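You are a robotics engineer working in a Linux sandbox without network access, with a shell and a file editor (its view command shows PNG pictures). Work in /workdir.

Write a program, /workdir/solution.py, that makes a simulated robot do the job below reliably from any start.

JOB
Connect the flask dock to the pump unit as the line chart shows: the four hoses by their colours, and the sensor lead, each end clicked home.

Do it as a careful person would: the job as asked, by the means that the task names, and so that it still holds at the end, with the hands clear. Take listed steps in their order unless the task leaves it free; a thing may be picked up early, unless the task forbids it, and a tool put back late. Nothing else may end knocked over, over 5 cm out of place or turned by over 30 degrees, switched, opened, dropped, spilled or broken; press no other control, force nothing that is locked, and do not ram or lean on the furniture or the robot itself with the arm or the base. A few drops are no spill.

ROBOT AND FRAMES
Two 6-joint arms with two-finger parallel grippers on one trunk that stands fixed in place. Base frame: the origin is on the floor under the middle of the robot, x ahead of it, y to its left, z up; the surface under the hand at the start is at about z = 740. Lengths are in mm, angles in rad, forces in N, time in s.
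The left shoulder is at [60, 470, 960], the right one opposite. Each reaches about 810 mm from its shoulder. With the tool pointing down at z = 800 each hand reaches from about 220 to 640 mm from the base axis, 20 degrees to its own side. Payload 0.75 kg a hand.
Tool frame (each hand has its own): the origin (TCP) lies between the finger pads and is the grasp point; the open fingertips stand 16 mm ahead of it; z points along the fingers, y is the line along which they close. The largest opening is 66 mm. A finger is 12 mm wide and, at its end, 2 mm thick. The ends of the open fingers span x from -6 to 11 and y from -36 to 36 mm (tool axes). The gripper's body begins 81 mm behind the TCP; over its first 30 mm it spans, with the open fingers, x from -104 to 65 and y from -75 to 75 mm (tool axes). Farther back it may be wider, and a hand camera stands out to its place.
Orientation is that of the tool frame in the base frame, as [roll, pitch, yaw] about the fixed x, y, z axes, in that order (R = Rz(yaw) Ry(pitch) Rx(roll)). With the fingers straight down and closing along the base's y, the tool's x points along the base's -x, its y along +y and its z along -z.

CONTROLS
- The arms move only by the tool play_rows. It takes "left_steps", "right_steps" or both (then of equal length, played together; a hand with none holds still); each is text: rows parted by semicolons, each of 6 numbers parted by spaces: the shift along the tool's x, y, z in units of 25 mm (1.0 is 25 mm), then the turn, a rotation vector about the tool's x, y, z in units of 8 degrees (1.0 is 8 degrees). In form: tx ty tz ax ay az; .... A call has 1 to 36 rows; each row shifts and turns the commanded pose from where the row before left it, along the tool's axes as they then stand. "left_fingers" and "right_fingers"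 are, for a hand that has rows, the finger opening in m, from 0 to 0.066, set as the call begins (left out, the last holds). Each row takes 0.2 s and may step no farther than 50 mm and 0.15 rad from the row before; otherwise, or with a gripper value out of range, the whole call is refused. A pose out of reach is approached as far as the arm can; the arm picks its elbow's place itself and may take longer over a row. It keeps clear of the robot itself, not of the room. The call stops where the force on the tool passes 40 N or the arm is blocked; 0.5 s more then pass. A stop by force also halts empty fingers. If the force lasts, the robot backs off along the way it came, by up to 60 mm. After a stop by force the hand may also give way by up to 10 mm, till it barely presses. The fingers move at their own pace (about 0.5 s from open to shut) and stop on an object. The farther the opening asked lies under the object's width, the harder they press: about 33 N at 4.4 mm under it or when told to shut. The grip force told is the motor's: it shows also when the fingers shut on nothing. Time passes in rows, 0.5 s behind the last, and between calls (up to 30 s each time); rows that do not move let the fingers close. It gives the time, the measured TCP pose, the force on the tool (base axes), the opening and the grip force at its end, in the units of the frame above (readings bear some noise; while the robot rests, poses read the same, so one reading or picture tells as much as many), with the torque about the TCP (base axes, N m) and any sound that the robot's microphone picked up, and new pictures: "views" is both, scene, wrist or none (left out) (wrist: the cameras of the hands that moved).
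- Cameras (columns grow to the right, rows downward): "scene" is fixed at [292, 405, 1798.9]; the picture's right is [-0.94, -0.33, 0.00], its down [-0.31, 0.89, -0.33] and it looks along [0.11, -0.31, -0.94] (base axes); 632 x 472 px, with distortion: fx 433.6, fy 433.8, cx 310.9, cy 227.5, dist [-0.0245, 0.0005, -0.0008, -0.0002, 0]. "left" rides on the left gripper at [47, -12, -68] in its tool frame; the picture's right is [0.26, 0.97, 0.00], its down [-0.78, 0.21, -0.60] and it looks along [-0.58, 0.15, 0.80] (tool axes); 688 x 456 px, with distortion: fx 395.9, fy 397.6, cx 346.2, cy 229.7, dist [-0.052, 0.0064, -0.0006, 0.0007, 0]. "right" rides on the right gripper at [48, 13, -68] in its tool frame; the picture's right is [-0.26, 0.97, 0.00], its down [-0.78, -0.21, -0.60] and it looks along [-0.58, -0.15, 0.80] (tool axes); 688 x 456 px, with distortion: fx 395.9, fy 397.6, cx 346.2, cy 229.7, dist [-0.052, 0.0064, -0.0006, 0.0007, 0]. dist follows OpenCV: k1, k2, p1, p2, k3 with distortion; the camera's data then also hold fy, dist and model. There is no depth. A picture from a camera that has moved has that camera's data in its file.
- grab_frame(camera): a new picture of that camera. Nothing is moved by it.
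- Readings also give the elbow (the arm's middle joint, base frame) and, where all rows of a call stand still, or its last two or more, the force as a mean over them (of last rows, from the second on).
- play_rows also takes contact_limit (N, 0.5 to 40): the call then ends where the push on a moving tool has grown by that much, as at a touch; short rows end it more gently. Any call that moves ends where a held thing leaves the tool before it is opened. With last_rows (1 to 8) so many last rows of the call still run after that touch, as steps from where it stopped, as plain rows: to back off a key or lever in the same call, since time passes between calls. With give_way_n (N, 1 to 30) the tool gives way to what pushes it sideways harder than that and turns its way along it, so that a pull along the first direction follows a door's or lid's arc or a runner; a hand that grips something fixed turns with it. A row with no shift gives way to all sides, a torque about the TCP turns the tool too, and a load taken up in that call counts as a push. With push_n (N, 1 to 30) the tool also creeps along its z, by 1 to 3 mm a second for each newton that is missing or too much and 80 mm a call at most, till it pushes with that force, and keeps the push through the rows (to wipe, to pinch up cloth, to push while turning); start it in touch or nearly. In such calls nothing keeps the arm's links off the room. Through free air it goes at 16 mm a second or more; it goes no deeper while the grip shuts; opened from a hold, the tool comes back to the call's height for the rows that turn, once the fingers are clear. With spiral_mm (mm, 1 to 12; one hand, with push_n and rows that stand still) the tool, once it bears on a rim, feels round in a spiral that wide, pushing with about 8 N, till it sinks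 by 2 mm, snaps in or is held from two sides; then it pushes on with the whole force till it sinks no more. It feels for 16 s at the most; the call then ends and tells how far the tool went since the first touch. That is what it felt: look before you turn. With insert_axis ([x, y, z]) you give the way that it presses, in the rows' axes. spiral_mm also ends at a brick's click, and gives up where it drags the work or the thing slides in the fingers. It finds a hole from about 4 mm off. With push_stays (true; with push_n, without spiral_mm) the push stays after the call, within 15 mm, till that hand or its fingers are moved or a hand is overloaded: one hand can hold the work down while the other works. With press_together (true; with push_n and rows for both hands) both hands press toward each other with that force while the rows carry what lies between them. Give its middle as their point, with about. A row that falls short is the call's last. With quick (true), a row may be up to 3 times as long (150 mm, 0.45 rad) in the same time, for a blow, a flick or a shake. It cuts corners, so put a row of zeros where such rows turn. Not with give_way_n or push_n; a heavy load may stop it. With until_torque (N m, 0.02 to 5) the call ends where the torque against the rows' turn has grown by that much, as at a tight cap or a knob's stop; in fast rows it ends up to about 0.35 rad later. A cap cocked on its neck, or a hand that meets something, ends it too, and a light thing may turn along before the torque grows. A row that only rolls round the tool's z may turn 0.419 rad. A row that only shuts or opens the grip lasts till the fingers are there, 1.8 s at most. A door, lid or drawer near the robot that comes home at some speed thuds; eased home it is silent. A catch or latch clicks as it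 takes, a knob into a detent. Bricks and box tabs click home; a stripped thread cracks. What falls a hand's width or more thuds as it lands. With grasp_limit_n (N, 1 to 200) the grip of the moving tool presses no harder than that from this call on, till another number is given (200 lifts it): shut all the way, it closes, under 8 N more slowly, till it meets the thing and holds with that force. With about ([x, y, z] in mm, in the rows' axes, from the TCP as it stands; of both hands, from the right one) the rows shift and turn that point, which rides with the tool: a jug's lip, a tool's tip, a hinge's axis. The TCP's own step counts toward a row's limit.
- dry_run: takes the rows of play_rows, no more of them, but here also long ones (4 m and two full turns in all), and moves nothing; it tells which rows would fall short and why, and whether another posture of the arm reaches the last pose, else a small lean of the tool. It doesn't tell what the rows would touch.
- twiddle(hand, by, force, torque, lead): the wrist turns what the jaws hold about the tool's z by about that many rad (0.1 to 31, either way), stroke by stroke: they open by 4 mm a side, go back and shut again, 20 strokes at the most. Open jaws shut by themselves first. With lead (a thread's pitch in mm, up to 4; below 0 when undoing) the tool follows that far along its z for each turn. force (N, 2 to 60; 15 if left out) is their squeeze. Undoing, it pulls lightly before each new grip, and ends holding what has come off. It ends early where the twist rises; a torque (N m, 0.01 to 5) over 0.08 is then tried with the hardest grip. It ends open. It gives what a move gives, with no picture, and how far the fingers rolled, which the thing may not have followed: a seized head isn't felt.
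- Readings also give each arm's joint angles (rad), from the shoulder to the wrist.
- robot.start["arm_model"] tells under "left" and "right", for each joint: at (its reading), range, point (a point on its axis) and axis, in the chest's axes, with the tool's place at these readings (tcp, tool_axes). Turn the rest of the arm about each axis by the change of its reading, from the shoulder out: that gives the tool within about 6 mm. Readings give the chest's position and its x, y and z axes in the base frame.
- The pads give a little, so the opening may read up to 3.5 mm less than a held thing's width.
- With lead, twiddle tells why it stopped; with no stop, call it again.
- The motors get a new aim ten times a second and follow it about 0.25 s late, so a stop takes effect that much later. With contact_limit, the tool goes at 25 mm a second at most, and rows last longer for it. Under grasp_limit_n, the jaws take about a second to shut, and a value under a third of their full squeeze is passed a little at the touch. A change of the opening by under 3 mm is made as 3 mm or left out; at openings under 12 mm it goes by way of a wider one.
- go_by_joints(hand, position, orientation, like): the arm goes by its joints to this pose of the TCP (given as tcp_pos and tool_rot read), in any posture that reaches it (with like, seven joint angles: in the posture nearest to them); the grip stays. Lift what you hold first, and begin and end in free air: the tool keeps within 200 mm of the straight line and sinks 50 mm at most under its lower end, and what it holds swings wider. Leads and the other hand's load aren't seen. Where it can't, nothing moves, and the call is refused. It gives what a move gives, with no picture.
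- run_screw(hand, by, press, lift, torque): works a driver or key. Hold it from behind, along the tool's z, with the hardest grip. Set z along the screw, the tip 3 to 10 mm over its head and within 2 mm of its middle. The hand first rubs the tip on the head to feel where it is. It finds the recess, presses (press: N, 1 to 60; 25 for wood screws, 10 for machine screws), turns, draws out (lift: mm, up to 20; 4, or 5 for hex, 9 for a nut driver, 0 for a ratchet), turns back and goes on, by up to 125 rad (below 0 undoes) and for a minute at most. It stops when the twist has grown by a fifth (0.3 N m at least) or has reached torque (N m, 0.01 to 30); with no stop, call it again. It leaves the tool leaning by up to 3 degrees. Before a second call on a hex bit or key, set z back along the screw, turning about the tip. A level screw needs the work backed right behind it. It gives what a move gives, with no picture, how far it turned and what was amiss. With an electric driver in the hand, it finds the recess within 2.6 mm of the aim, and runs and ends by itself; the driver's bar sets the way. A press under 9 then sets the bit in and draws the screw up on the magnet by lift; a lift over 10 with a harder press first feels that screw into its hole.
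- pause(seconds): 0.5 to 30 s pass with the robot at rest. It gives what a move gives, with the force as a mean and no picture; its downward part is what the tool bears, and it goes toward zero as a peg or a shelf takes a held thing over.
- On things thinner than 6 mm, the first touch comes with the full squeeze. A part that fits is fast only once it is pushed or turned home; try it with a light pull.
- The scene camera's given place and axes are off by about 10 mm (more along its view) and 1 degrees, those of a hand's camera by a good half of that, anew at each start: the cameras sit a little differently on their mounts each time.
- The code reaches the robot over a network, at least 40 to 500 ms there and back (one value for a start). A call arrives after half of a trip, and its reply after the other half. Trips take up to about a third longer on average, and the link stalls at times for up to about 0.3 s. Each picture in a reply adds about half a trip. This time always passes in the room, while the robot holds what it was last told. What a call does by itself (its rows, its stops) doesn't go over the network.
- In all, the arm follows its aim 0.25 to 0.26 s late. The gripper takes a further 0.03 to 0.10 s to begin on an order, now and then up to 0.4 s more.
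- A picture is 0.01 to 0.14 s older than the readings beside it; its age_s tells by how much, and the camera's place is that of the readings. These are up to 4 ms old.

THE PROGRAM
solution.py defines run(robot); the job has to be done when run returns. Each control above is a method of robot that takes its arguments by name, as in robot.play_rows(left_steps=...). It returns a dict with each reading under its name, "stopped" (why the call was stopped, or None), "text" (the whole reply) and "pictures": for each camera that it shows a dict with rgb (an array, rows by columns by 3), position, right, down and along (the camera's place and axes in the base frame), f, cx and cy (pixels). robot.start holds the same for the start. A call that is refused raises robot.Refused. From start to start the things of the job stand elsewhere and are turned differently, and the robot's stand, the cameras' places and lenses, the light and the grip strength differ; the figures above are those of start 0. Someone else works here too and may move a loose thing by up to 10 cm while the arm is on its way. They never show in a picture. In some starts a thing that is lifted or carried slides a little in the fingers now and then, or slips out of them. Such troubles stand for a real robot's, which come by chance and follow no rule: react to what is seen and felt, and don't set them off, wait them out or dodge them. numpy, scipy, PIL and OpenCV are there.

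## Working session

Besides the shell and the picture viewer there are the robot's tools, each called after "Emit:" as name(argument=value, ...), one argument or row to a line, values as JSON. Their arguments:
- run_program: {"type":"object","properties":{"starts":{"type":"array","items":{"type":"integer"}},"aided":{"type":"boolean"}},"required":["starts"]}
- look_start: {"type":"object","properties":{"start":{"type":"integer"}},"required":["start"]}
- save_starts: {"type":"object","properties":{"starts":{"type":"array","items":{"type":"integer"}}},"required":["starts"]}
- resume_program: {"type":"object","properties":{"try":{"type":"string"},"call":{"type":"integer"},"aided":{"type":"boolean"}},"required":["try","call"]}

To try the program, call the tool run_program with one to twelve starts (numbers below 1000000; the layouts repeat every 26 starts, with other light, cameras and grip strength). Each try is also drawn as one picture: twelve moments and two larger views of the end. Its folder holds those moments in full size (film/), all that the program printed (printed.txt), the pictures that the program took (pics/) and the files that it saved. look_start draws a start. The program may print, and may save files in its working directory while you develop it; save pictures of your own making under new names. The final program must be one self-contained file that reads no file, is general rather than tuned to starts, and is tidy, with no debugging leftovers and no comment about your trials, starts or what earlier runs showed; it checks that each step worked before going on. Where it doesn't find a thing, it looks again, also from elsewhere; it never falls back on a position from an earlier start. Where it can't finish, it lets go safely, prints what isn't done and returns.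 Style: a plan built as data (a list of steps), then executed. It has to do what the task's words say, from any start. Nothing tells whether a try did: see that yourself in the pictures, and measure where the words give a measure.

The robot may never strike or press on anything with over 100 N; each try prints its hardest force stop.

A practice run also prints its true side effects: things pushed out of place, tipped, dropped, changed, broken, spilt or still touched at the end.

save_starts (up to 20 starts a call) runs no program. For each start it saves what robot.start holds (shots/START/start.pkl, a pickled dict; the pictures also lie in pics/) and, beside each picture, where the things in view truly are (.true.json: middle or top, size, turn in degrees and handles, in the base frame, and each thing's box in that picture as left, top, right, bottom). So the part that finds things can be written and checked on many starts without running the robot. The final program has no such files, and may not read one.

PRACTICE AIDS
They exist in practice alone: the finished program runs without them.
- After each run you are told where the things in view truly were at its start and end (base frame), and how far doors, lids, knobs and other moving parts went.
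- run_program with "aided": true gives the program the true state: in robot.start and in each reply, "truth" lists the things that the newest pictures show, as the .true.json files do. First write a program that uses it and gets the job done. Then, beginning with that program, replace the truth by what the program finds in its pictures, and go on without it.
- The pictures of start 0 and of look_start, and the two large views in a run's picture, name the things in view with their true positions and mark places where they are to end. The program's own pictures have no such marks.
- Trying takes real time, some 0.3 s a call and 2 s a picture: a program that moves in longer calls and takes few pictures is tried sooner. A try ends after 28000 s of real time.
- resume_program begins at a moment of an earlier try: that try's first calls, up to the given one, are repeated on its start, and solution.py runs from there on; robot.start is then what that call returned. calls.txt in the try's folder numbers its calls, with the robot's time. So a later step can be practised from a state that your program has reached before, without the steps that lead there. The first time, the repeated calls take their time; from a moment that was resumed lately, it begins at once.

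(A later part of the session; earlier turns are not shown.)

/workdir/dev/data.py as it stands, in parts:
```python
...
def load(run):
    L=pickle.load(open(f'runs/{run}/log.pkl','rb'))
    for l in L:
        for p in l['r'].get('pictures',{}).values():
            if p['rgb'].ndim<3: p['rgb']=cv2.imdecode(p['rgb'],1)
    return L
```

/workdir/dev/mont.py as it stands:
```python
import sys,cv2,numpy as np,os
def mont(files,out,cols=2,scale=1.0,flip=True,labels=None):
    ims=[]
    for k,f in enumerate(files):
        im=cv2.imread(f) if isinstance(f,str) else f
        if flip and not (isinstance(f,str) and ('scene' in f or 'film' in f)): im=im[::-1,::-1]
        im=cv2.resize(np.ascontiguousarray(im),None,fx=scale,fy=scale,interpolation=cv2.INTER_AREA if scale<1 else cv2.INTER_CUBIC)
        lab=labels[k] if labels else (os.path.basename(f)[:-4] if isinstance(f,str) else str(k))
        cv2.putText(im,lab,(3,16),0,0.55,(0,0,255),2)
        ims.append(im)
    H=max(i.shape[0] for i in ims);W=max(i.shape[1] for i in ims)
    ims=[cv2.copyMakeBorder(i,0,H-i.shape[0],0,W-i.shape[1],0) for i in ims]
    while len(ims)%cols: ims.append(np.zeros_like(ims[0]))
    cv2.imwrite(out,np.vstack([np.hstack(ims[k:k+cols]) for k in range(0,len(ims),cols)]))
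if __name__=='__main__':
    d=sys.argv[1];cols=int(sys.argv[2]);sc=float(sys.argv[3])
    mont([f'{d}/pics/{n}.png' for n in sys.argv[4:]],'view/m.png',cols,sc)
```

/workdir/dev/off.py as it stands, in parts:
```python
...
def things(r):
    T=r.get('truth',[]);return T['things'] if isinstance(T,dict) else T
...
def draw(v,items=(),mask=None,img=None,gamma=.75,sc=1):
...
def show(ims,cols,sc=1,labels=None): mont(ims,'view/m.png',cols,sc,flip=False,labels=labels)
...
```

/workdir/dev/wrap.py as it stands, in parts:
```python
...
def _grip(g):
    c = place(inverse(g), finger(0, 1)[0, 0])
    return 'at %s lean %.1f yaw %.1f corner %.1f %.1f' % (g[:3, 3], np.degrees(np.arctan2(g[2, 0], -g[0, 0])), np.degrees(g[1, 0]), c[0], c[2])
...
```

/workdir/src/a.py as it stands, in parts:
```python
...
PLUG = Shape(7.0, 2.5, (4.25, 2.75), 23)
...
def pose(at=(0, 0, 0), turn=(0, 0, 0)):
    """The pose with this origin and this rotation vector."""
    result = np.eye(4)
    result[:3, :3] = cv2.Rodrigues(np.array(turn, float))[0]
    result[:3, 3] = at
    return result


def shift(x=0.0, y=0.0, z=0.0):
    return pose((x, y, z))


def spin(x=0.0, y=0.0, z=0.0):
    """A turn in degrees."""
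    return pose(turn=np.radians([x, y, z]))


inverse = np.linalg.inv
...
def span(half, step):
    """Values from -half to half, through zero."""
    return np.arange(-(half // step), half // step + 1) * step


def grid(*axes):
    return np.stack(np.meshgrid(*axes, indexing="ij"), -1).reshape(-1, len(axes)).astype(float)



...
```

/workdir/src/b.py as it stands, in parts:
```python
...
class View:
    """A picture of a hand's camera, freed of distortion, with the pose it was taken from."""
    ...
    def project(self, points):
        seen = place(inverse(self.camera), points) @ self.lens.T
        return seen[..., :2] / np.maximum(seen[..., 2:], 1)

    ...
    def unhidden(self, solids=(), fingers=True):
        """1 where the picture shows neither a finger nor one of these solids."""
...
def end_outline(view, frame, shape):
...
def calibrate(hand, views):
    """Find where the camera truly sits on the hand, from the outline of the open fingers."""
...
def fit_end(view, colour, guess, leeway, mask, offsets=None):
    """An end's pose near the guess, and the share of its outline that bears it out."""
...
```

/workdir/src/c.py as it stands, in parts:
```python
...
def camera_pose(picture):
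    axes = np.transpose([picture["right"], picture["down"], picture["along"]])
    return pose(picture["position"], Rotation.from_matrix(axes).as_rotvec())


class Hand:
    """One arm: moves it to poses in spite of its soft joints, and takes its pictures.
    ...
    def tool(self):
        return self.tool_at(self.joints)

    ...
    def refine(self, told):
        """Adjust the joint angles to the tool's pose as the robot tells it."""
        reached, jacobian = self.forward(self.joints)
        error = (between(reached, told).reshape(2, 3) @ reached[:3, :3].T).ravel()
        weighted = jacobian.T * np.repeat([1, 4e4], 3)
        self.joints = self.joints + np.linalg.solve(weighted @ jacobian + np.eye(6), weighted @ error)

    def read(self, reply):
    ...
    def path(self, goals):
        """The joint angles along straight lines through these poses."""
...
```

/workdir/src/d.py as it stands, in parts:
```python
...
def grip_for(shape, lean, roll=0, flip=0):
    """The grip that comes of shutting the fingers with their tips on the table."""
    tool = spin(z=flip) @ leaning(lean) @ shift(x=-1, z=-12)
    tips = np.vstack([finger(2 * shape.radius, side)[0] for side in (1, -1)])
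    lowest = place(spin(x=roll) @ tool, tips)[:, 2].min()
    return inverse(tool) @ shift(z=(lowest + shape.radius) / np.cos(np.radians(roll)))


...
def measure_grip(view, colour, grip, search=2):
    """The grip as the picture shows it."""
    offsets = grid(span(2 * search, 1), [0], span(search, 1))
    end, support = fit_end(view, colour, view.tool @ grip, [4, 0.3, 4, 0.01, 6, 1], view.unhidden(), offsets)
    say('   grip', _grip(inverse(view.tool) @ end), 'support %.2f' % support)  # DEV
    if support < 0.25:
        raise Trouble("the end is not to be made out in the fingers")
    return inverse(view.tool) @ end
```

```bash
cd /workdir && cat src/e.py
```

```text
# --------------------------------------------------------------------------- the work

class Job:
    TABLE = grid(np.arange(160, 680, 4), np.arange(-700, 900, 4), [TABLE_Z + 3]).reshape(130, 400, 3)
    STATIONS = ([shift(300, y, 1040) @ leaning(-20) for y in (70, 230, 390, 550, -70, -230, -390)]
                + [shift(280, y, 980) @ spin(z=-y / 12) @ leaning(-15) for y in (30, 300, 620, -30, -300, -520)])
    CARRY_Z = 812
    ATTEMPTS = 8

    def __init__(self, robot):
        self.robot = robot
        self.hands = [Hand(robot, "left"), Hand(robot, "right")]
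        self.busy = None                                    # the hand that is not parked
        self.units = {}
        self.ends = {step.colour: [] for step in PLAN}      # where loose ends were last seen
        self.clutter = np.full(self.TABLE.shape[:2], 0.3, np.float32)
        self.done = []

    def use(self, hand):
        if self.busy not in (None, hand):
            self.busy.park()
        self.busy = hand
        return hand

    def socket(self, step):
        return self.units[step.unit] @ shift(y=UNITS[step.unit].sockets[step.socket])

    def loose_count(self, colour):
        return sum(step.colour == colour and step not in self.done for step in PLAN)

    # ---- what is in the way

    def obstacles(self):
        """The fixed things, as pairs of a frame and a box in it."""
        boxes = []
        for name, frame in self.units.items():
            width = UNITS[name].right, UNITS[name].left
            boxes += [(frame, box((0, 130), width, (-45, FACE_TOP))),
                      (frame, box((28, 85), width, (0, FACE_TOP + 19)))]
        return boxes + [(self.socket(step), box((-42, 0), (-9, 9), (-9, 9))) for step in self.done]

    def room(self, tool, opening):
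        """The least distance that the gripper would have to spare at this pose."""
        points, needs = gripper(opening)
        points = place(tool, points)
        spare = np.min([distances(points, *obstacle) for obstacle in self.obstacles()], axis=0) - needs
        return min(spare.min(), (points[:, 2] - TABLE_Z - 2 * needs)[needs > 3].min())

    def insertion_roll(self, hand, step, grip):
        """The least roll with which this hand can push the end home in this grip, or None."""
        if is_firm(grip):
            home = self.socket(step) @ shift(x=-HALF_SLEEVE)
            for roll in sorted(span(36, 6), key=abs):
                tool = tool_for(home, grip, roll)
                if hand.at_ease(tool) and self.room(tool, loose(shape_of(step.colour))) > 1:
                    return roll
        return None

    def grasps(self, step, end, hands):
        """The ways to take this end, each with its cost, the best first."""
        shape, options = shape_of(step.colour), []
        for hand, flip, lean, roll in product(hands, (0, 180), (32, 22, 11, 0, -11, -22), span(42, 7)):
            grip = grip_for(shape, lean, roll, flip)
            tool = tool_for(end, grip, roll)
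            if not hand.at_ease(tool):
                continue
            room = self.room(tool, loose(shape))
            if room > -5:
                second = None if flip or lean < 20 else self.insertion_roll(hand, step, grip)
                body = max(0, 172 - place(tool, gripper(0)[0])[:, 0].min())
                cost = abs(roll) + abs(lean - 22) + flip / 12 + 20 * max(0, 2 - room) + 2 * body
                options.append((cost + (80 if second is None else abs(second)), Grasp(hand, grip, roll)))
        return sorted(options, key=lambda option: option[0])

    # ---- finding the ends

    def note(self, view):
        """Bring the loose ends and the clutter on the table up to date."""
        mask = view.unhidden([place(frame @ shift(x=10), corners) for frame, corners in self.obstacles()])
        pixels = view.project(self.TABLE)
        shades = np.max([view.shade(colour) for colour in self.ends], axis=0)
        self.clutter = np.where(sample(mask, pixels) > 0.99, sample(shades, pixels), self.clutter)
        for colour, known in self.ends.items():
            count = self.loose_count(colour)
            found = find_ends(view, colour, mask) if count else []
            unseen = [end for end in known
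                      if sample(mask, view.project(place(end, box((-35, 20), (-15, 15), (0,))))).min() < 1
                      and all(norm(between(end, other)[:3]) > 40 for other in found)]
            self.ends[colour] = (found + unseen)[:count]
            say('   ends', colour, *[(np.round(e[:3, 3]).astype(int).tolist(), round(heading(e))) for e in found]) if found else 0  # DEV

    def survey(self, station):
        self.note(self.use(self.hands[int(station[1, 3] < 0)]).look_from(station))

    def end_for(self, step):
        """Of a hose's loose ends, the left one goes to the dock and the right one to the pump."""
        choose = max if step.unit == "dock" else min
        return choose(self.ends[step.colour], key=lambda end: end[1, 3], default=None)

    def find(self, step):
        stale = self.ends[step.colour]
        last = self.end_for(step)
        y = (self.socket(step) if last is None else last)[1, 3]
        for station in sorted(self.STATIONS, key=lambda station: (-station[2, 3], abs(station[1, 3] - y))):
            self.survey(station)
            end = self.end_for(step)
            if len(self.ends[step.colour]) == self.loose_count(step.colour) and not any(end is old for old in stale):
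                break
        if end is None:
            raise Trouble(f"no loose {step.colour} end is to be seen")
        return end

    # ---- taking an end and laying it down

    def choose_grasp(self, step, end):
        for _, grasp in self.grasps(step, end, self.hands)[:20]:
            if grasp.hand.can_go(*[tool_for(end, grasp.grip, grasp.roll, height) for height in (110, 0)]):
                return grasp
        raise Trouble("neither hand can get at the end")

    def pick(self, step, end, grasp):
        """Take the end off the table, and return its pose as it lay."""
        hand, grip, roll = grasp
        shape = shape_of(step.colour)
        hover = tool_for(end, grip, roll, 45) @ shift(z=-35)
        self.use(hand).go(shift(z=50) @ hover, hover, opening=loose(shape))
        for search, height, within in ((20, 22, 5), (5, 11, 1.5)):
            view = hand.look()
            offsets = grid(span(search, 1.5), span(search, 1.5), span(4, 2))
            end, support = fit_end(view, step.colour, end, [5, 5, 4, 0.01, 3, 6], view.unhidden(), offsets)
            say('   hover', end[:3, 3], '%.0f' % heading(end), 'pitch %.0f' % np.degrees(end[2, 0]), 'support %.2f' % support, _truth(end))  # DEV
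            if support < 0.5:
                raise Trouble("the end does not lie where it was seen")
            hand.settle(tool_for(end, grip, roll, height), within)
        free = hand.force[2]
        for height in (1.5, -0.5, -2.5):
            hand.go(tool_for(end, grip, roll, height))
            if hand.force[2] > max(free, 2) + 3:
                break
        hand.set_fingers(0)
        self.ends[step.colour] = [other for other in self.ends[step.colour] if norm(between(end, other)[:3]) > 30]
        if not holds(hand, shape):
            raise Trouble(f"the fingers shut to {hand.opening} mm, which is not the sleeve")
        return end

    def carry(self, hand, grip, roll, goal):
        """Take the held end clear of the units' faces, and then to the goal."""
        end = hand.tool @ grip
        clear = min(frame[0, 3] for frame in self.units.values()) - 70
        raised = shift(min(0, clear - end[0, 3]), 0, self.CARRY_Z - end[2, 3]) @ hand.tool
        above = shift(min(0, clear - goal[0, 3]), 0, self.CARRY_Z - goal[2, 3]) @ tool_for(goal, grip, roll)
        hand.go(raised, above, tool_for(goal, grip, roll))

    def free_spot(self, step, hand, grip, roll):
        """A bare place on the table, from which the end can be taken in a firm grip."""
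        shape, end, socket = shape_of(step.colour), hand.tool @ grip, self.socket(step)
        clutter = cv2.GaussianBlur(self.clutter, (0, 0), 2)
        probes = grid(span(24, 8), span(12, 6), [0])
        spots = []
        for gap, y, turn in grid(np.arange(105, 220, 12), end[1, 3] + span(240, 15), span(120, 15)):
            spot = shift(socket[0, 3] - gap, y, TABLE_Z + shape.radius) @ spin(z=turn)
            cells = (place(spot, probes) - self.TABLE[0, 0])[:, 1::-1] / 4
            way = between(end, spot)
            spots.append((600 * sample(clutter, cells).mean() + 0.5 * norm(way[:3]) + 35 * norm(way[3:])
                          + 0.1 * abs(y - socket[1, 3]) + 0.1 * abs(turn), spot))
        firm = grip_for(shape, 22)
        takers = [each for each in self.hands if self.insertion_roll(each, step, firm) is not None] or self.hands
        for _, spot in sorted(spots, key=lambda spot: spot[0]):
            tool = tool_for(spot, grip, roll)
            if (hand.at_ease(tool) and self.room(tool, loose(shape)) > 0
                    and any(each.at_ease(tool_for(spot, firm, 0)) for each in takers) and hand.can_go(tool)):
                return spot
        raise Trouble("there is no room to lay the end down")

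    def lay(self, step, hand, grip, roll):
        spot = self.free_spot(step, hand, grip, roll)
        say('   lay at', spot[:3, 3], '%.0f' % heading(spot))  # DEV
        self.carry(hand, grip, roll, shift(z=12) @ spot)
        hand.go(tool_for(shift(z=3) @ spot, grip, roll))
        hand.set_fingers(loose(shape_of(step.colour)))
        hand.go(tool_for(spot, grip, roll, 70))
        self.ends[step.colour].insert(0, spot)

    # ---- plugging in

    def measure_socket(self, view, step, guess, leeway, search, end=None):
        """The socket's pose in a picture, in which an end may stand before it."""
        unit = UNITS[step.unit]
        outline = face_outline(unit) - [0, unit.sockets[step.socket], 0, 0, 0, 0]
        solids = [] if end is None else end_solids(end, shape_of(step.colour))
        for other in self.done:
            if other != step:
                home = guess @ inverse(self.socket(step)) @ self.socket(other) @ shift(x=-HALF_SLEEVE)
                solids += end_solids(home, shape_of(other.colour))[::2]
        field, mask = view.field("brass"), view.unhidden(solids)
        start = best_offset(view, field, mask, guess, outline, grid(*[span(search, 1.5)] * 3))
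        socket, hits = fit(view, field, mask, outline, start, np.repeat(leeway, 3), guess)
        say('   socket', socket[:3, 3], np.degrees(between(self.socket(step), socket)[3:]), 'hits %d/%d' % (hits.sum(), len(hits)))  # DEV
        if hits.sum() < 20 or hits.mean() < 0.4:
            raise Trouble("the socket is not to be made out")
        return socket

    def sight(self, step, hand, grip, roll):
        """The socket's pose as the empty hand sees it from where it will plug the end in."""
        socket = self.socket(step)
        station = tool_for(socket @ shift(x=-60, z=12), grip, roll)
        self.use(hand).go(shift(x=-40, z=60) @ station, station, opening=66)
        socket = self.measure_socket(hand.look(), step, socket, (15, 2), 15)
        hand.go(shift(x=-40, z=60) @ station)
        return socket

    def align(self, step, hand, grip, roll, socket):
        """Bring the tip right before the socket's mouth; return the socket's pose and the grip."""
        shape = shape_of(step.colour)
        self.carry(hand, grip, roll, socket @ shift(x=-shape.tip - 20))
        for _ in range(5):
            view = hand.look()
            grip = measure_grip(view, step.colour, grip)
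            socket = self.measure_socket(view, step, socket, (1, 0.2), 3, hand.tool @ grip)
            miss = between(socket, hand.tool @ grip @ shift(x=shape.tip))
            say('   miss', miss[:3], np.degrees(miss[4:]), _truth(hand.tool @ grip, step, -miss[0]))  # DEV
            if miss[0] > -8 and norm(miss[1:3]) < 1.2 and norm(miss[4:]) < np.radians(1.5):
                break
            hand.settle(tool_for(socket @ shift(x=-shape.tip - 5), grip, roll), 1)
        return socket, grip

    def insert(self, step, hand, grip, roll, socket):
        shape = shape_of(step.colour)
        socket, grip = self.align(step, hand, grip, roll, socket)
        hand.go(tool_for(socket @ shift(x=-shape.tip + 2), grip, roll))
        axis = (hand.tool[:3, :3].T @ socket[:3, 0]).tolist()
        for force in (20, 27):
            hand.play([hand.aim] * 3, push_n=force, spiral_mm=3, insert_axis=axis)
            say('   pushed', between(socket, hand.tool @ grip)[:3], _truth(hand.tool @ grip, step, 0))  # DEV
            if "snap" in hand.heard:
                break
        else:
            hand.go(shift(x=-45) @ hand.tool)
            raise Trouble("the end did not click home")
        self.done.append(step)
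        hand.set_fingers(loose(shape))
        hand.go(tool_for(socket @ shift(x=-HALF_SLEEVE - 3), grip, roll, 25),
                tool_for(socket @ shift(x=-70), grip, roll, 90))

    # ---- one step of the plan

    def attempt(self, step):
        end = self.find(step)
        grasp = self.choose_grasp(step, end)
        hand, grip, roll = grasp
        say('   grasp', hand.name, 'roll', roll, _grip(grip))  # DEV
        second = self.insertion_roll(hand, step, grip)
        socket = None if second is None else self.sight(step, hand, grip, second)
        end = self.pick(step, end, grasp)
        hand.go(tool_for(end, grip, roll, 30))
        try:
            grip = measure_grip(hand.look(), step.colour, grip, 4)
            second = self.insertion_roll(hand, step, grip)
            say('   insertion roll', second)  # DEV
            if socket is not None and second is not None:
                self.insert(step, hand, grip, second, socket)
        finally:
            if holds(hand, shape_of(step.colour)):
                self.lay(step, hand, grip, roll)

    def connect(self, step):
        for _ in range(self.ATTEMPTS):
            try:
                self.attempt(step)
            except Trouble as trouble:
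                print(f"{step.colour} to {step.socket}: {trouble}")
                say('TROUBLE', trouble)  # DEV
                self.withdraw()
            if step in self.done:
                return

    def withdraw(self):
        hand = self.busy
        hand.set_fingers(max(hand.opening, 24))
        hand.go(hand.tool @ shift(z=-20), shift(-25, 0, 60) @ hand.tool @ shift(z=-20))

    def urgency(self, step):
        """The hoses go before the lead. Ends close before a face go first, while no coupling stands
        out over them. Else a begun hose is finished, or that end is taken which pushes its hose least."""
        end, unit = self.end_for(step), UNITS[step.unit]
        if end is None:
            return step.colour == "black", 110, True, np.inf
        x, y, _ = place(inverse(self.units[step.unit]), end[:3, 3])
        gap = min(-x, 110) if unit.right - 40 < y < unit.left + 40 else 110
        inward = (y - unit.sockets[step.socket]) * (1 if step.unit == "dock" else -1)
        return step.colour == "black", gap, self.loose_count(step.colour) > 1, inward

    def run(self):
        self.hands[1].park()
        self.units = find_units(self.hands)
        for station in self.STATIONS[:7]:
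            self.survey(station)
        pending = list(PLAN)
        while pending:
            step = min(pending, key=self.urgency)
            pending.remove(step)
            say('STEP', *step)  # DEV
            self.connect(step)
        self.busy.park()
        print("not done:", [step for step in PLAN if step not in self.done])


def run(robot):
    Job(robot).run()
```

```bash
cd /workdir && cat dev/wrap.py dev/short.py; cat dev/off.py dev/replay.py; cat so; ls dev runs; ls runs/021* | head -30
```

```text
# ---- development logging
import pickle as _pk, traceback as _tb, time as _tm
_LOG = []; _OUT = []
np.set_printoptions(precision=1, suppress=True, linewidth=220)
def say(*a): _OUT.append(' '.join(str(x) for x in a))
def _grip(g):
    c = place(inverse(g), finger(0, 1)[0, 0])
    return 'at %s lean %.1f yaw %.1f corner %.1f %.1f' % (g[:3, 3], np.degrees(np.arctan2(g[2, 0], -g[0, 0])), np.degrees(g[1, 0]), c[0], c[2])
_ANC = None
def _truth(end, step=None, gap=0):
    T = _P.truth
    if not T: return ''
    T = [t for t in (T['things'] if isinstance(T, dict) else T) if t['name'] in ('hose coupling', 'sensor plug')]
    if not T: return ''
    t = min(T, key=lambda t: norm(np.array(t['centre']) - end[:3, 3]))
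    return 'TRUE %s tilt %s' % (np.array(t['centre']).astype(int).tolist(), t.get('tilt'))
class _Proxy:
    def __init__(s, robot): s._r = robot; s.start = robot.start; s.Refused = robot.Refused; s.n = 0; s.truth = None
    def __getattr__(s, name):
        f = getattr(s._r, name)
        def call(**kw):
            r = f(**kw); s.n += 1
            d = {k: v for k, v in r.items() if k != 'pictures' and k != 'text'}
            d['pictures'] = {k: dict(p, rgb=cv2.imencode('.png', p['rgb'])[1]) for k, p in r.get('pictures', {}).items()}
            if 'truth' in r: s.truth = r['truth']
            who = [x.name for x in _tb.extract_stack()[:-1] if x.name not in ('play', 'call', '<module>', 'run', '_run', 'wrapped', '<listcomp>', '_run_code', '_run_module_as_main', 'go', 'attempt', 'connect')][-2:]
            _LOG.append(dict(n=s.n, call=name, kw=kw, r=d, who=who))
            h = 'left' if any(k.startswith('left') for k in kw) or 'left' in kw.values() else 'right'
            if name == 'dry_run': say(s.n, 'dry', h[0], r['text'][:110].replace('\n', ' '))
            elif name == 'grab_frame': say(s.n, 'PIC', h[0], '/'.join(who))
            else: say(s.n, '/'.join(who), h[0], 't%.0f' % r['clock'], np.array(r[h + '_tcp_pos']), 'F', np.round(r[h + '_ft_force']).astype(int), 'op', r[h + '_opening'], r.get('heard', ''), (r['stopped'] or '')[:150], *[v for k, v in r.items() if 'first touch' in k])
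            return r
        return call
_run = run
def run(robot):
    p = _Proxy(robot); globals()['_P'] = p
    st = dict(robot.start); st['pictures'] = {k: dict(q, rgb=cv2.imencode('.png', q['rgb'])[1]) for k, q in st['pictures'].items()}
    _LOG.append(dict(n=0, call='start', kw={}, r=st, who=[]))
    try: _run(p)
    except BaseException:
        say(_tb.format_exc()); raise
    finally:
        _pk.dump(_LOG, open('log.pkl', 'wb')); open('out.txt', 'w').write('\n'.join(_OUT) + '\n')

class _Stop(Exception): pass
_w = Job.withdraw; _count = [0]
def _withdraw(self):
    _count[0] += 1
    if _count[0] > _MAXT: raise _Stop()
    _w(self)
Job.withdraw = _withdraw
_MAXT = 2
import sys,pickle,cv2,numpy as np,types,glob
sys.path.insert(0,'dev')
from mont import mont
np.set_printoptions(precision=1,suppress=True,linewidth=200)
import os
S=types.ModuleType('S');S.say=print;S._grip=lambda g:'at %s lean %.1f yaw %.1f'%(g[:3,3],np.degrees(np.arctan2(g[2,0],-g[0,0])),np.degrees(g[1,0]));S._truth=lambda *a:'';exec(compile(''.join(open(f).read() for f in sorted(glob.glob('src/[a-z].py'))),'main','exec'),S.__dict__)
globals().update({k:v for k,v in S.__dict__.items() if not k.startswith('__')})
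ANC={s:(560 if s in(0,25) else 510,{1:48,16:48,24:48,0:98,7:98,8:98,18:98,20:98,23:98,5:198,6:248}.get(s,148)) for s in range(26)}
def dec(r):
    for p in r.get('pictures',{}).values():
        if p['rgb'].ndim<3: p['rgb']=cv2.imdecode(p['rgb'],1)
    return r
def things(r):
    T=r.get('truth',[]);return T['things'] if isinstance(T,dict) else T
def loadrun(run):
    L=pickle.load(open(f'runs/{run}/log.pkl','rb'))
    rob=types.SimpleNamespace(start=dec(L[0]['r']))
    H={n:Hand(rob,n) for n in('left','right')};V={}
    for l in L[1:]:
        if l['call']=='dry_run':continue
        r=l['r']
        for h in H.values():
            if h.name+'_tcp_pos' in r: h.read(r)
        for n,p in dec(r)['pictures'].items():
            if n in H: H[n].refine(camera_pose(p)@inverse(H[n].told_mount));v=View(H[n],p);v.truth=things(r);v.n=l['n'];v.who=l['who'];V[l['n']]=v
    return L,H,V
def draw(v,items=(),mask=None,img=None,gamma=.75,sc=1):
    im=v.rgb[...,::-1] if img is None else np.dstack([img]*3)*255
    im=(255*(np.clip(im,0,255)/255)**gamma).astype(np.uint8)
    im=cv2.resize(im,None,fx=sc,fy=sc,interpolation=cv2.INTER_CUBIC)
    if mask is not None:
        cs,_=cv2.findContours((mask>.5).astype(np.uint8),cv2.RETR_LIST,cv2.CHAIN_APPROX_NONE);cv2.drawContours(im,[((c+.5)*sc).astype(np.int32) for c in cs],-1,(255,0,255),1)
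    for fr,ol in items:
        px,n=trace(v,fr,ol)
        for p,q in zip((px+.5)*sc-.5,n):
            if np.abs(p).max()<5000: cv2.line(im,tuple(np.round(p*16).astype(int)),tuple(np.round((p+q*2)*16).astype(int)),(255,255,0),1,cv2.LINE_AA,4)
    return np.ascontiguousarray(im[::-1,::-1])
def show(ims,cols,sc=1,labels=None): mont(ims,'view/m.png',cols,sc,flip=False,labels=labels)
RUNS=sorted(os.path.basename(p) for p in glob.glob('runs/018_*'))
from off import *
def load(run):
    L,H,V=loadrun(run)
    first=[v for v in V.values() if 'find_units' in ''.join(v.who) or 'look_from' in v.who]
    sight=[];units={}
    keys=sorted(V)
    class Fake:
        pass
    # replay the unit search with the logged pictures
    it=iter(keys)
    for h in H.values():
        h.look_from=lambda st:V[next(it)];h.park=lambda:None
    units=find_units(list(H.values()))
    J=Job.__new__(Job);J.hands=list(H.values());J.units=units;J.done=[];J.ends={s.colour:[] for s in PLAN};J.clutter=np.zeros(Job.TABLE.shape[:2],np.float32)
    return L,H,V,J
def fing(v): return (v.tool,finger_outline(v.opening))
#!/bin/sh
# so RUN [from to]: step log without survey noise
awk '/^STEP/{n++} n>=1' /workdir/runs/$1/out.txt | grep -vE "^   ends|PIC|dry . every|survey/look|use/park|^  File|^    " | sed -n "${2:-1},${3:-70}p" | sed -E 's/stopped in row [0-9]+ \([a-z]+ hand\): //; s/; the commanded.*//; s/ +/ /g' | cut -c1-150
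dev:
base.py
base2.py
cam.py
collect.py
data.py
exp1.py
exp2.py
exp3.py
exp4.py
fing.py
kin.py
lag.py
lay.py
m018.pkl
mont.py
mounts.pkl
obs018.pkl
off.py
plot.py
rect.py
rect2.py
replay.py
short.py
show.py
sysid.py
t1.py
t10.py
t2.py
t3.py
t4.py
t5.py
t6.py
t7.py
t8.py
t9.py
wrap.py
zoom.py

runs:
002_start1
004_start0
005_start1
005_start2
006_start0
006_start1
006_start2
006_start3
006_start4
006_start5
006_start6
006_start7
007_start1
008_start1
009_start1
010_start5
011_start1
012_start1
013_start1
014_start1
015_start16
016_start16
017_start16
018_start10
018_start15
018_start16
018_start17
018_start21
018_start23
018_start25
018_start6
019_start0
019_start1
019_start23
019_start5
019_start6
019_start8
020_start18
021_start18
calls.txt
film
film.png
log.pkl
out.txt
pics
printed.txt
solution.py
```

View /workdir/start0/pics/000_scene.png

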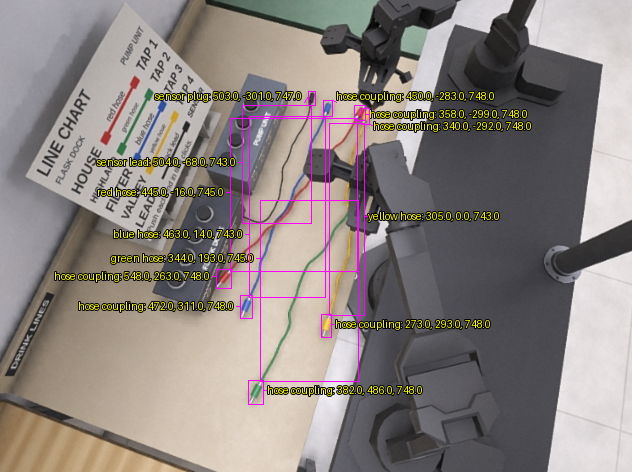

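```bash
cd /workdir && ./so 021_start18 1 120
```

```text
STEP red dock HOUSE
 grasp left roll 0 at [ 1.2 0. 12.4] lean 22.0 yaw 0.0 corner 6.4 -4.8
55 sight l t95 [446.1 250.6 806.7] F [-4 2 2] op 66.0 
 socket [510. 255.4 786.1] [-0.1 0.7 -0.1] hits 230/236
57 sight l t98 [406.9 255. 868.2] F [ 3 -3 -3] op 66.0 
58 pick l t102 [362.4 241.7 839.8] F [ 2 -1 1] op 25.3 
 hover [363.1 254.6 754.1] 87 pitch 4 support 0.78 TRUE [362, 258, 748] tilt 90
60 pick/settle l t104 [363.2 249.5 786.2] F [-3 4 1] op 25.3 
 hover [363.5 255.5 751.5] 86 pitch 4 support 0.91 TRUE [362, 258, 748] tilt 90
62 pick/settle l t106 [363.4 251.1 772.7] F [-2 1 2] op 25.3 
63 pick l t107 [364.1 253.5 762.3] F [-4 3 2] op 25.3 
64 pick l t108 [363.8 251.7 760.9] F [-4 4 3] op 25.3 
65 pick l t110 [365.2 251.4 759.9] F [-3 2 5] op 25.5 
66 pick/set_fingers l t111 [365. 251.3 759.9] F [-3 3 5] op 15.4 
67 l t113 [364.1 250.6 790.9] F [ 0 0 -4] op 15.4 
 grip at [-0.3 -0.1 13.4] lean 21.6 yaw -0.8 corner 4.7 -4.5 support 0.62
 insertion roll 0
69 align/carry l t118 [454.2 253. 795.2] F [-4 2 1] op 15.4 
 grip at [-0.2 -0.2 13.1] lean 20.7 yaw -1.0 corner 4.8 -4.8 support 0.63
 socket [510.1 255.2 786. ] [-0.1 0.7 -0.1] hits 91/101
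 miss [-22.4 -2. -0.9] [-0.6 -0.2] TRUE [460, 253, 785] tilt 85
71 align/settle l t120 [470.2 254.5 794.4] F [-4 2 0] op 15.4 
72 align/settle l t121 [471. 255.6 795.1] F [ 0 -1 -2] op 15.4 
73 align/settle l t123 [472.7 254.8 796.2] F [ 2 -1 -2] op 15.4 
 grip at [-0.2 -0.2 13.2] lean 21.1 yaw -1.0 corner 4.8 -4.7 support 0.59
 socket [510.3 255.1 785.9] [-0.2 0.8 0. ] hits 95/97
 miss [-4.3 -0. -0.3] [ 0.2 -0.3] TRUE [478, 255, 786] tilt 84
75 insert l t124 [477.6 256.3 795.3] F [-5 2 1] op 15.4 
76 insert l t130 [489.9 254. 796. ] F [ 1 -2 4] op 15.4 it sank and bears again, or is held from two sides
 pushed [-16.9 -0.7 -0.2] TRUE [494, 254, 786] tilt 88
77 insert l t148 [493. 253.6 795.5] F [-17 8 -8] op 15.2 [2.9, -0.1, -0.6]
 pushed [-14.5 -0.9 -0.8] TRUE [495, 254, 785] tilt 89
78 insert l t150 [467.8 247.9 807.6] F [ 5 -4 -3] op 15.4 
 lay at [403.9 233.7 748.5] 0
80 lay/carry l t153 [418.1 224.3 787.9] F [1 0 3] op 15.4 
TROUBLE the left hand fell short
81 withdraw/set_fingers l t154 [417.5 223.4 787. ] F [ 0 -1 1] op 24.4 
82 _withdraw/withdraw l t156 [403.3 214.9 881.3] F [ 4 -4 -2] op 24.4 
TROUBLE the left hand fell short
94 withdraw/set_fingers l t179 [ 327.6 57.1 1065.4] F [-2 1 1] op 66.0 
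Traceback (most recent call last):
<run_path>.Trouble: the left hand fell short

During handling of the above exception, another exception occurred:

Traceback (most recent call last):
<run_path>.Trouble: a pose is beyond the left arm's reach
```

```bash
cd /workdir && cat dev/t10.py; cat dev/data.py; cat dev/exp4.py | head -120
```

```text
from replay import *
import re
from scipy.optimize import least_squares
def hovers(run,maxn=840):
    L,H,V,J=load(run);out=[];n=None;col=None
    for line in open(f'runs/{run}/out.txt'):
        if line.startswith('STEP'): col=line.split()[1]
        m=re.match(r'(\d+) PIC',line)
        if m: n=int(m[1])
        m=re.match(r'   hover \[(.*?)\] (-?\d+) .*TRUE \[(.*?)\] tilt (\d+)',line)
        if m and n<maxn and m[4]=='90':
            v=V[n];t=np.array(m[3].split(','),float);g=pose(t+[0,0,.4])@spin(z=float(m[2]))@shift(x=-2)
            fr,s=fit_end(v,col,g,[5,5,4,.01,3,6],v.unhidden(),grid(span(4,1),span(4,1),span(4,1)))
            if s>.8: out.append((v,col,fr,t))
    return out
if __name__=='__main__':
    D=hovers('020_start18')+hovers('021_start18');print(len(D));D=D[:16]
    for half,fer in((13,5),(14,5),(14,5.3),(14.5,5.3),(15,5.3)):
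        S.HALF_SLEEVE=half;S.COUPLING=S.COUPLING._replace(tail=(fer,4));R=[]
        for v,col,fr,t in D:
            f,s=fit_end(v,col,fr,[5,5,4,.01,10,6],v.unhidden());ol=end_outline(v,f,S.COUPLING);px,nr=trace(v,f,ol);g,d=find_edges(v,v.field(col),px,nr,2);ok=(d>.3)&(sample(v.unhidden(),px)>.99)
            r=np.hypot(ol[:,1],ol[:,2]);parts=[ok&(ol[:,0]>11)&(abs(ol[:,3])<.8),ok&(ol[:,0]<-11)&(r>7)&(abs(ol[:,3])<.8),ok&(r<6),ok&(abs(ol[:,3])>.8)&(r>7)]
            R.append([np.degrees(f[2,0]),f[2,3]-748.5,(t-f[:3,3])@f[:3,0],np.sqrt(np.mean(g[ok]**2))]+[np.mean(g[p]) if p.any() else 0 for p in parts])
        np.set_printoptions(precision=2);print(half,fer,np.mean(R,0),np.std(R,0)[:3])
import pickle,cv2,numpy as np
def load(run):
    L=pickle.load(open(f'runs/{run}/log.pkl','rb'))
    for l in L:
        for p in l['r'].get('pictures',{}).values():
            if p['rgb'].ndim<3: p['rgb']=cv2.imdecode(p['rgb'],1)
    return L

K=np.array([155,250,370,82,184,50.])
def run(robot):
    try:
        a=Arm(robot,'right');b=Arm(robot,'left');N='sensor plug'
        b.go([330,400,1050],ori(0))
        c=np.array([431,-394,747.]);R=ori(-90,22)
        g=np.array([1,0,13.])
        a.go(c+[0,0,120]-R@g,R,fingers=66,tag='hover',views='wrist')
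        a.go(c+[0,0,60]-R@g,R,fingers=30,tag='hover',views='wrist')
        a.go(c+[0,0,25]-R@g,R,tag='low',views='wrist')
        a.go(c+[0,0,-1]-R@g,R,step=5,tag='touch',views='wrist')
        a.play([a.cmd]*5,fingers=0,tag='shut',views='wrist')
        a.go(a.p+[0,0,70],R,tag='lift',views='wrist')
        if a.r["right_opening"]<10: return
        R=ori(0,23)
        a.go([420,-265,815],R,tag='carry',views='wrist')
        a.go([450,-265,797],R,views='wrist',tag='stand');t=nearest(a.r,a.p,N);say(t)
        for x in (468,475,481):
            a.go(a.p+np.array([x,-275.5,785.3])-t['centre'],R,step=10,views='wrist',tag='front');t=nearest(a.r,a.p,N);say(t)
        r=robot.play_rows(right_steps='; '.join(['0 0 0 0 0 0']*3),push_n=20,spiral_mm=3,insert_axis=(a.R.T@[1,0,0]).tolist(),views='wrist')
        a.read(r);a.note('spiral');say(r['text'][:600].replace('\n',' | '));say(nearest(a.r,a.p,N))
        a.play([a.cmd]*3,tag='still',views='wrist');say(nearest(a.r,a.p,N))
        a.play([a.cmd]*3,fingers=30,tag='open',views='wrist');say(nearest(a.r,a.p,N))
        a.go(a.p+[-30,0,60],R,tag='away',views='wrist');say(nearest(a.r,a.p,N))
    finally: save()
```

```bash
cd /workdir && cat > dev/t11.py <<'EOF'
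from off import *
import data
L=data.load('017_start16')
print(L[0].keys())
for i,l in enumerate(L):
    r=l['r'];print(i,{k:v for k,v in l.items() if k in('tag','call')},list(r.get('pictures',{})),r.get('right_tcp_pos'),r.get('right_opening'),r.get('heard'),[ (t['centre'],t.get('size'),t.get('tilt')) for t in things(r) if t['name']=='sensor plug'])
EOF
python3 dev/t11.py; cat dev/mont.py
```

```text
dict_keys(['tag', 'hand', 'cmd', 'r'])
0 {'tag': ''} [] [322.0, -148.7, 1034.9] 65.9 None [([431.0, -394.0, 747.0], [14.0, 14.0, 48.0], 90)]
1 {'tag': 'hover'} ['right'] [430.7, -389.4, 875.6] 65.9 None [([431.0, -394.0, 747.0], [14.0, 14.0, 48.0], 90)]
2 {'tag': 'hover'} ['right'] [428.5, -389.2, 818.9] 30.0 None [([431.0, -394.0, 747.0], [14.0, 14.0, 48.0], 90)]
3 {'tag': 'low'} ['right'] [428.9, -389.3, 782.5] 30.0 None [([431.0, -394.0, 747.0], [14.0, 14.0, 48.0], 90)]
4 {'tag': 'touch'} ['right'] [431.8, -386.4, 758.2] 29.8 None [([431.0, -394.0, 747.0], [14.0, 14.0, 48.0], 90)]
5 {'tag': 'shut'} ['right'] [432.2, -386.4, 757.8] 12.6 None [([431.0, -393.0, 747.0], [14.0, 14.0, 48.0], 90)]
6 {'tag': 'lift'} ['right'] [433.2, -384.6, 828.0] 12.6 None [([432.0, -390.0, 816.0], [14.0, 14.0, 48.0], 89)]
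7 {'tag': 'carry'} ['right'] [419.5, -264.6, 818.1] 12.6 None [([424.0, -275.0, 804.0], [14.0, 14.0, 48.0], 89)]
8 {'tag': 'stand'} ['right'] [448.8, -265.1, 794.0] 12.6 None [([453.0, -275.0, 780.0], [14.0, 14.0, 48.0], 89)]
9 {'tag': 'front'} ['right'] [462.3, -265.2, 797.9] 12.6 None [([466.0, -275.0, 784.0], [14.0, 14.0, 48.0], 89)]
10 {'tag': 'front'} ['right'] [471.2, -264.8, 798.4] 12.6 None [([475.0, -275.0, 784.0], [14.0, 14.0, 48.0], 89)]
11 {'tag': 'front'} ['right'] [477.6, -266.2, 799.8] 12.6 None [([481.0, -276.0, 786.0], [14.0, 14.0, 48.0], 89)]
12 {'tag': 'spiral'} ['right'] [494.3, -269.3, 799.0] 12.6 snap [([496.0, -278.0, 785.0], [14.0, 14.0, 48.0], 90)]
13 {'tag': 'still'} ['right'] [494.2, -269.3, 799.0] 12.6 None [([496.0, -278.0, 785.0], [14.0, 14.0, 48.0], 90)]
14 {'tag': 'open'} ['right'] [495.1, -270.1, 799.3] 30.4 None [([496.0, -278.0, 785.0], [14.0, 14.0, 48.0], 90)]
15 {'tag': 'away'} ['right'] [483.6, -272.8, 862.9] 30.4 None [([496.0, -278.0, 785.0], [14.0, 14.0, 48.0], 90)]
import sys,cv2,numpy as np,os
def mont(files,out,cols=2,scale=1.0,flip=True,labels=None):
    ims=[]
    for k,f in enumerate(files):
        im=cv2.imread(f) if isinstance(f,str) else f
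        if flip and not (isinstance(f,str) and ('scene' in f or 'film' in f)): im=im[::-1,::-1]
        im=cv2.resize(np.ascontiguousarray(im),None,fx=scale,fy=scale,interpolation=cv2.INTER_AREA if scale<1 else cv2.INTER_CUBIC)
        lab=labels[k] if labels else (os.path.basename(f)[:-4] if isinstance(f,str) else str(k))
        cv2.putText(im,lab,(3,16),0,0.55,(0,0,255),2)
        ims.append(im)
    H=max(i.shape[0] for i in ims);W=max(i.shape[1] for i in ims)
    ims=[cv2.copyMakeBorder(i,0,H-i.shape[0],0,W-i.shape[1],0) for i in ims]
    while len(ims)%cols: ims.append(np.zeros_like(ims[0]))
    cv2.imwrite(out,np.vstack([np.hstack(ims[k:k+cols]) for k in range(0,len(ims),cols)]))
if __name__=='__main__':
    d=sys.argv[1];cols=int(sys.argv[2]);sc=float(sys.argv[3])
    mont([f'{d}/pics/{n}.png' for n in sys.argv[4:]],'view/m.png',cols,sc)
```

```bash
cd /workdir && cat > dev/t11.py <<'EOF'
from off import *
import data
def plugviews(run,name='right'):
    L=data.load(run)
    st=pickle.load(open('shots/16/start.pkl','rb')) if os.path.exists('shots/16/start.pkl') else None
    rob=types.SimpleNamespace(start=st)
    h=Hand(rob,name);V={}
    for i,l in enumerate(L):
        r=l['r']
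        if name in r.get('pictures',{}):
            h.read(r);p=r['pictures'][name];h.refine(camera_pose(p)@inverse(h.told_mount));v=View(h,p);v.truth=[t for t in things(r) if t['name']=='sensor plug'];V[i]=v
    return h,V
if __name__=='__main__':
    h,V=plugviews('017_start16')
    print(calibrate(h,[V[1]]))
    show([draw(V[i],sc=1) for i in (2,3,6,8,11,15)],2)
EOF
ls shots; python3 dev/t11.py
```

```text
0
1
10
11
12
13
14
15
16
17
18
19
2
20
21
22
23
24
25
3
4
5
6
7
8
9
True
```

View /workdir/view/m.png

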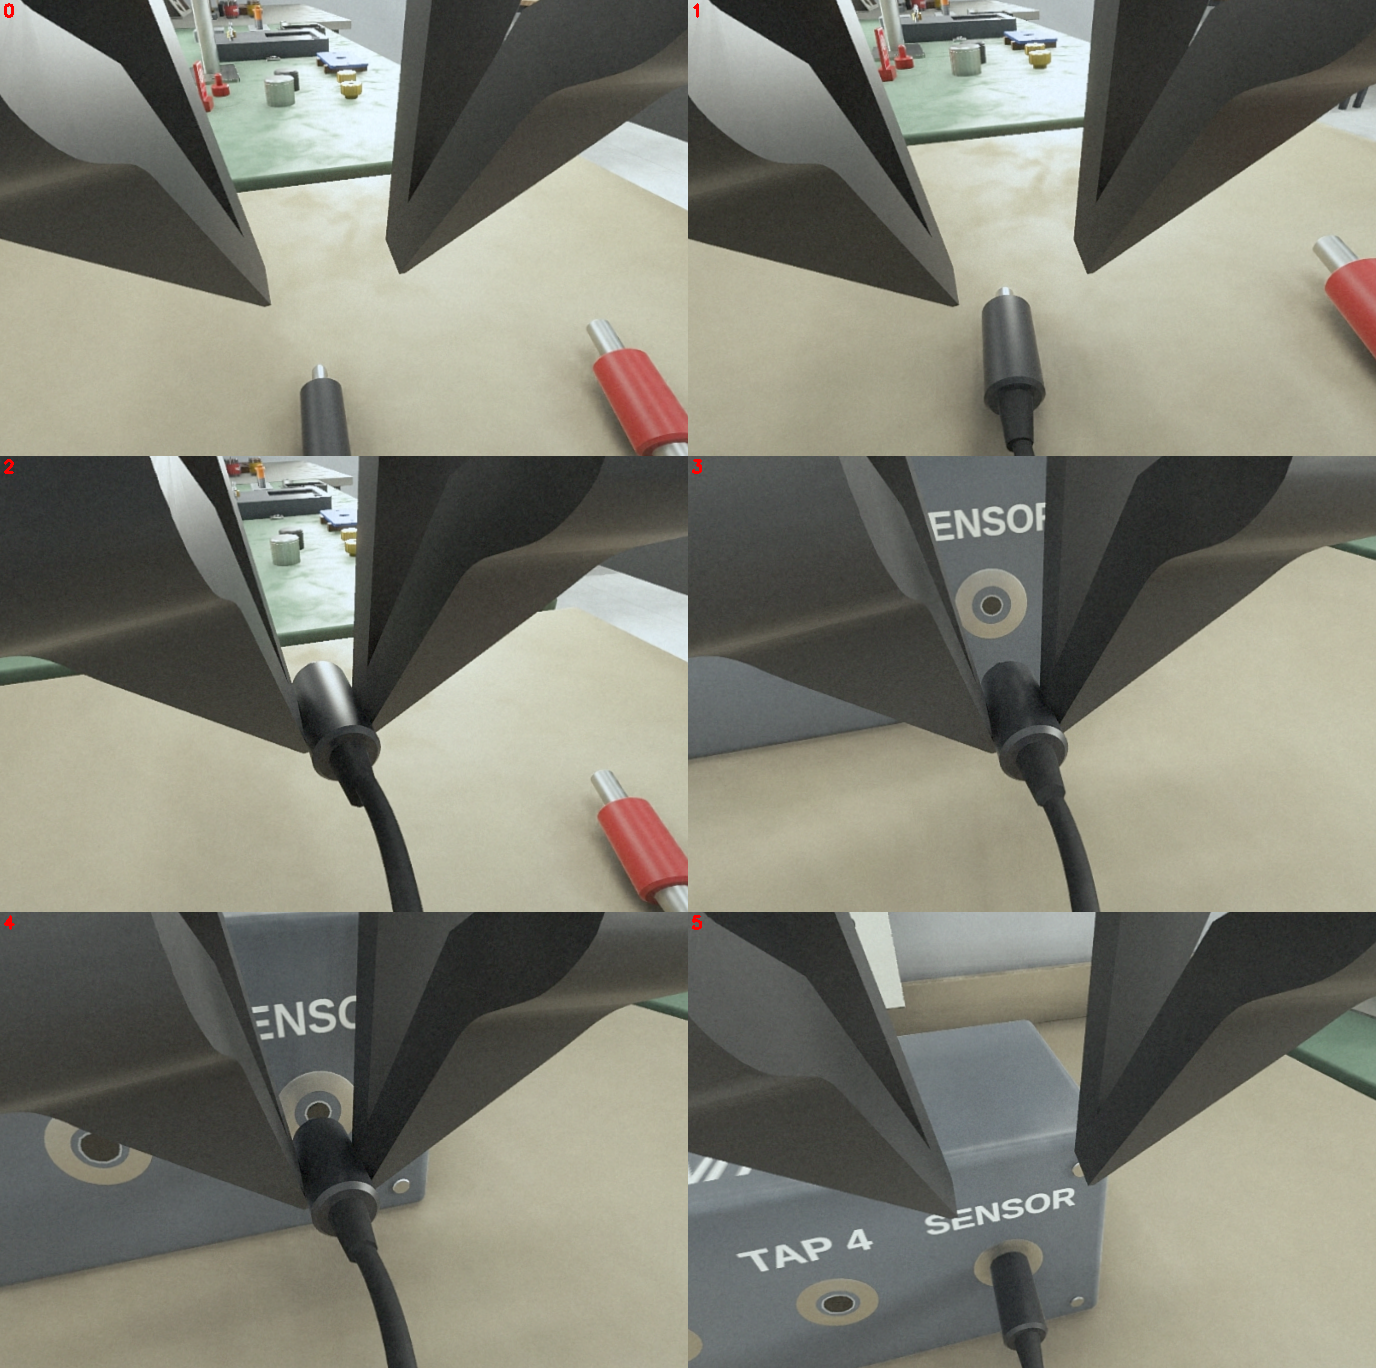

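```bash
cd /workdir && cat > dev/t12.py <<'EOF'
from t11 import *
h,V=plugviews('017_start16');calibrate(h,[V[1]])
def crop(v,fr,items=(),R=110,sc=3,gamma=.5):
    im=draw(v,items,sc=sc,gamma=gamma);c=v.project(fr[:3,3])*sc;H,W=im.shape[:2];x,y=int(W-c[0]),int(H-c[1])
    im=cv2.copyMakeBorder(im,400,400,400,400,0);return im[y+400-R*sc:y+400+R*sc,x+400-R*sc*2//3:x+400+R*sc*2//3]
if __name__=='__main__':
    ims=[]
    for i in (3,4,6,8,11,14):
        v=V[i];t=np.array(v.truth[0]['centre']);g=pose(t)@spin(z=-90 if i<7 else 0)@shift(x=1)
        if i>4: g=v.tool@grip_for(PLUG,22)
        fr,s=fit_end(v,'black',g,[5,5,4,.01,3,6],v.unhidden(),grid(span(8,1),span(8,1) if i<5 else [0],span(4,1)))
        print(i,fr[:3,3],t,np.degrees(fr[2,0]),s,_grip(inverse(v.tool)@fr))
        ims.append(crop(v,fr,[(fr,end_outline(v,fr,PLUG))]))
    show(ims,3)
EOF
sed -i 's/^globals().update({k:v for k,v in S.__dict__.items() if not k.startswith(.__.)})/&;_grip=S._grip/' dev/off.py; sed -i 's/_grip(inverse/S._grip(inverse/' dev/t12.py; python3 dev/t12.py
```

```text
3 [ 434.3 -388.7  745.2] [ 431. -394.  747.] 0.509702625046303 0.8833333333333333 at [14.5  5.8 34.3] lean 21.2 yaw -6.6
4 [ 433.  -388.4  745.5] [ 431. -394.  747.] -1.1570773721653627 0.7719298245614035 at [ 3.1  1.  12.4] lean 22.7 yaw -6.1
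6 [ 433.3 -386.3  814.9] [ 432. -390.  816.] 1.8332072406988782 0.4406779661016949 at [ 3.2  0.3 12.8] lean 19.7 yaw 1.4
8 [ 451.2 -264.8  780.8] [ 453. -275.  780.] 3.4646304571655797 0.5084745762711864 at [ 3.2  0.2 12.9] lean 19.3 yaw 0.3
11 [ 480.1 -265.6  786.9] [ 481. -276.  786.] 2.68998706987564 0.5517241379310345 at [ 3.1  0.4 12.9] lean 20.4 yaw -0.1
14 [ 494.3 -268.8  787.6] [ 496. -278.  785.] -0.05990945107356996 0.7586206896551724 at [ 5.   1.5 10.5] lean 20.9 yaw -0.4
```

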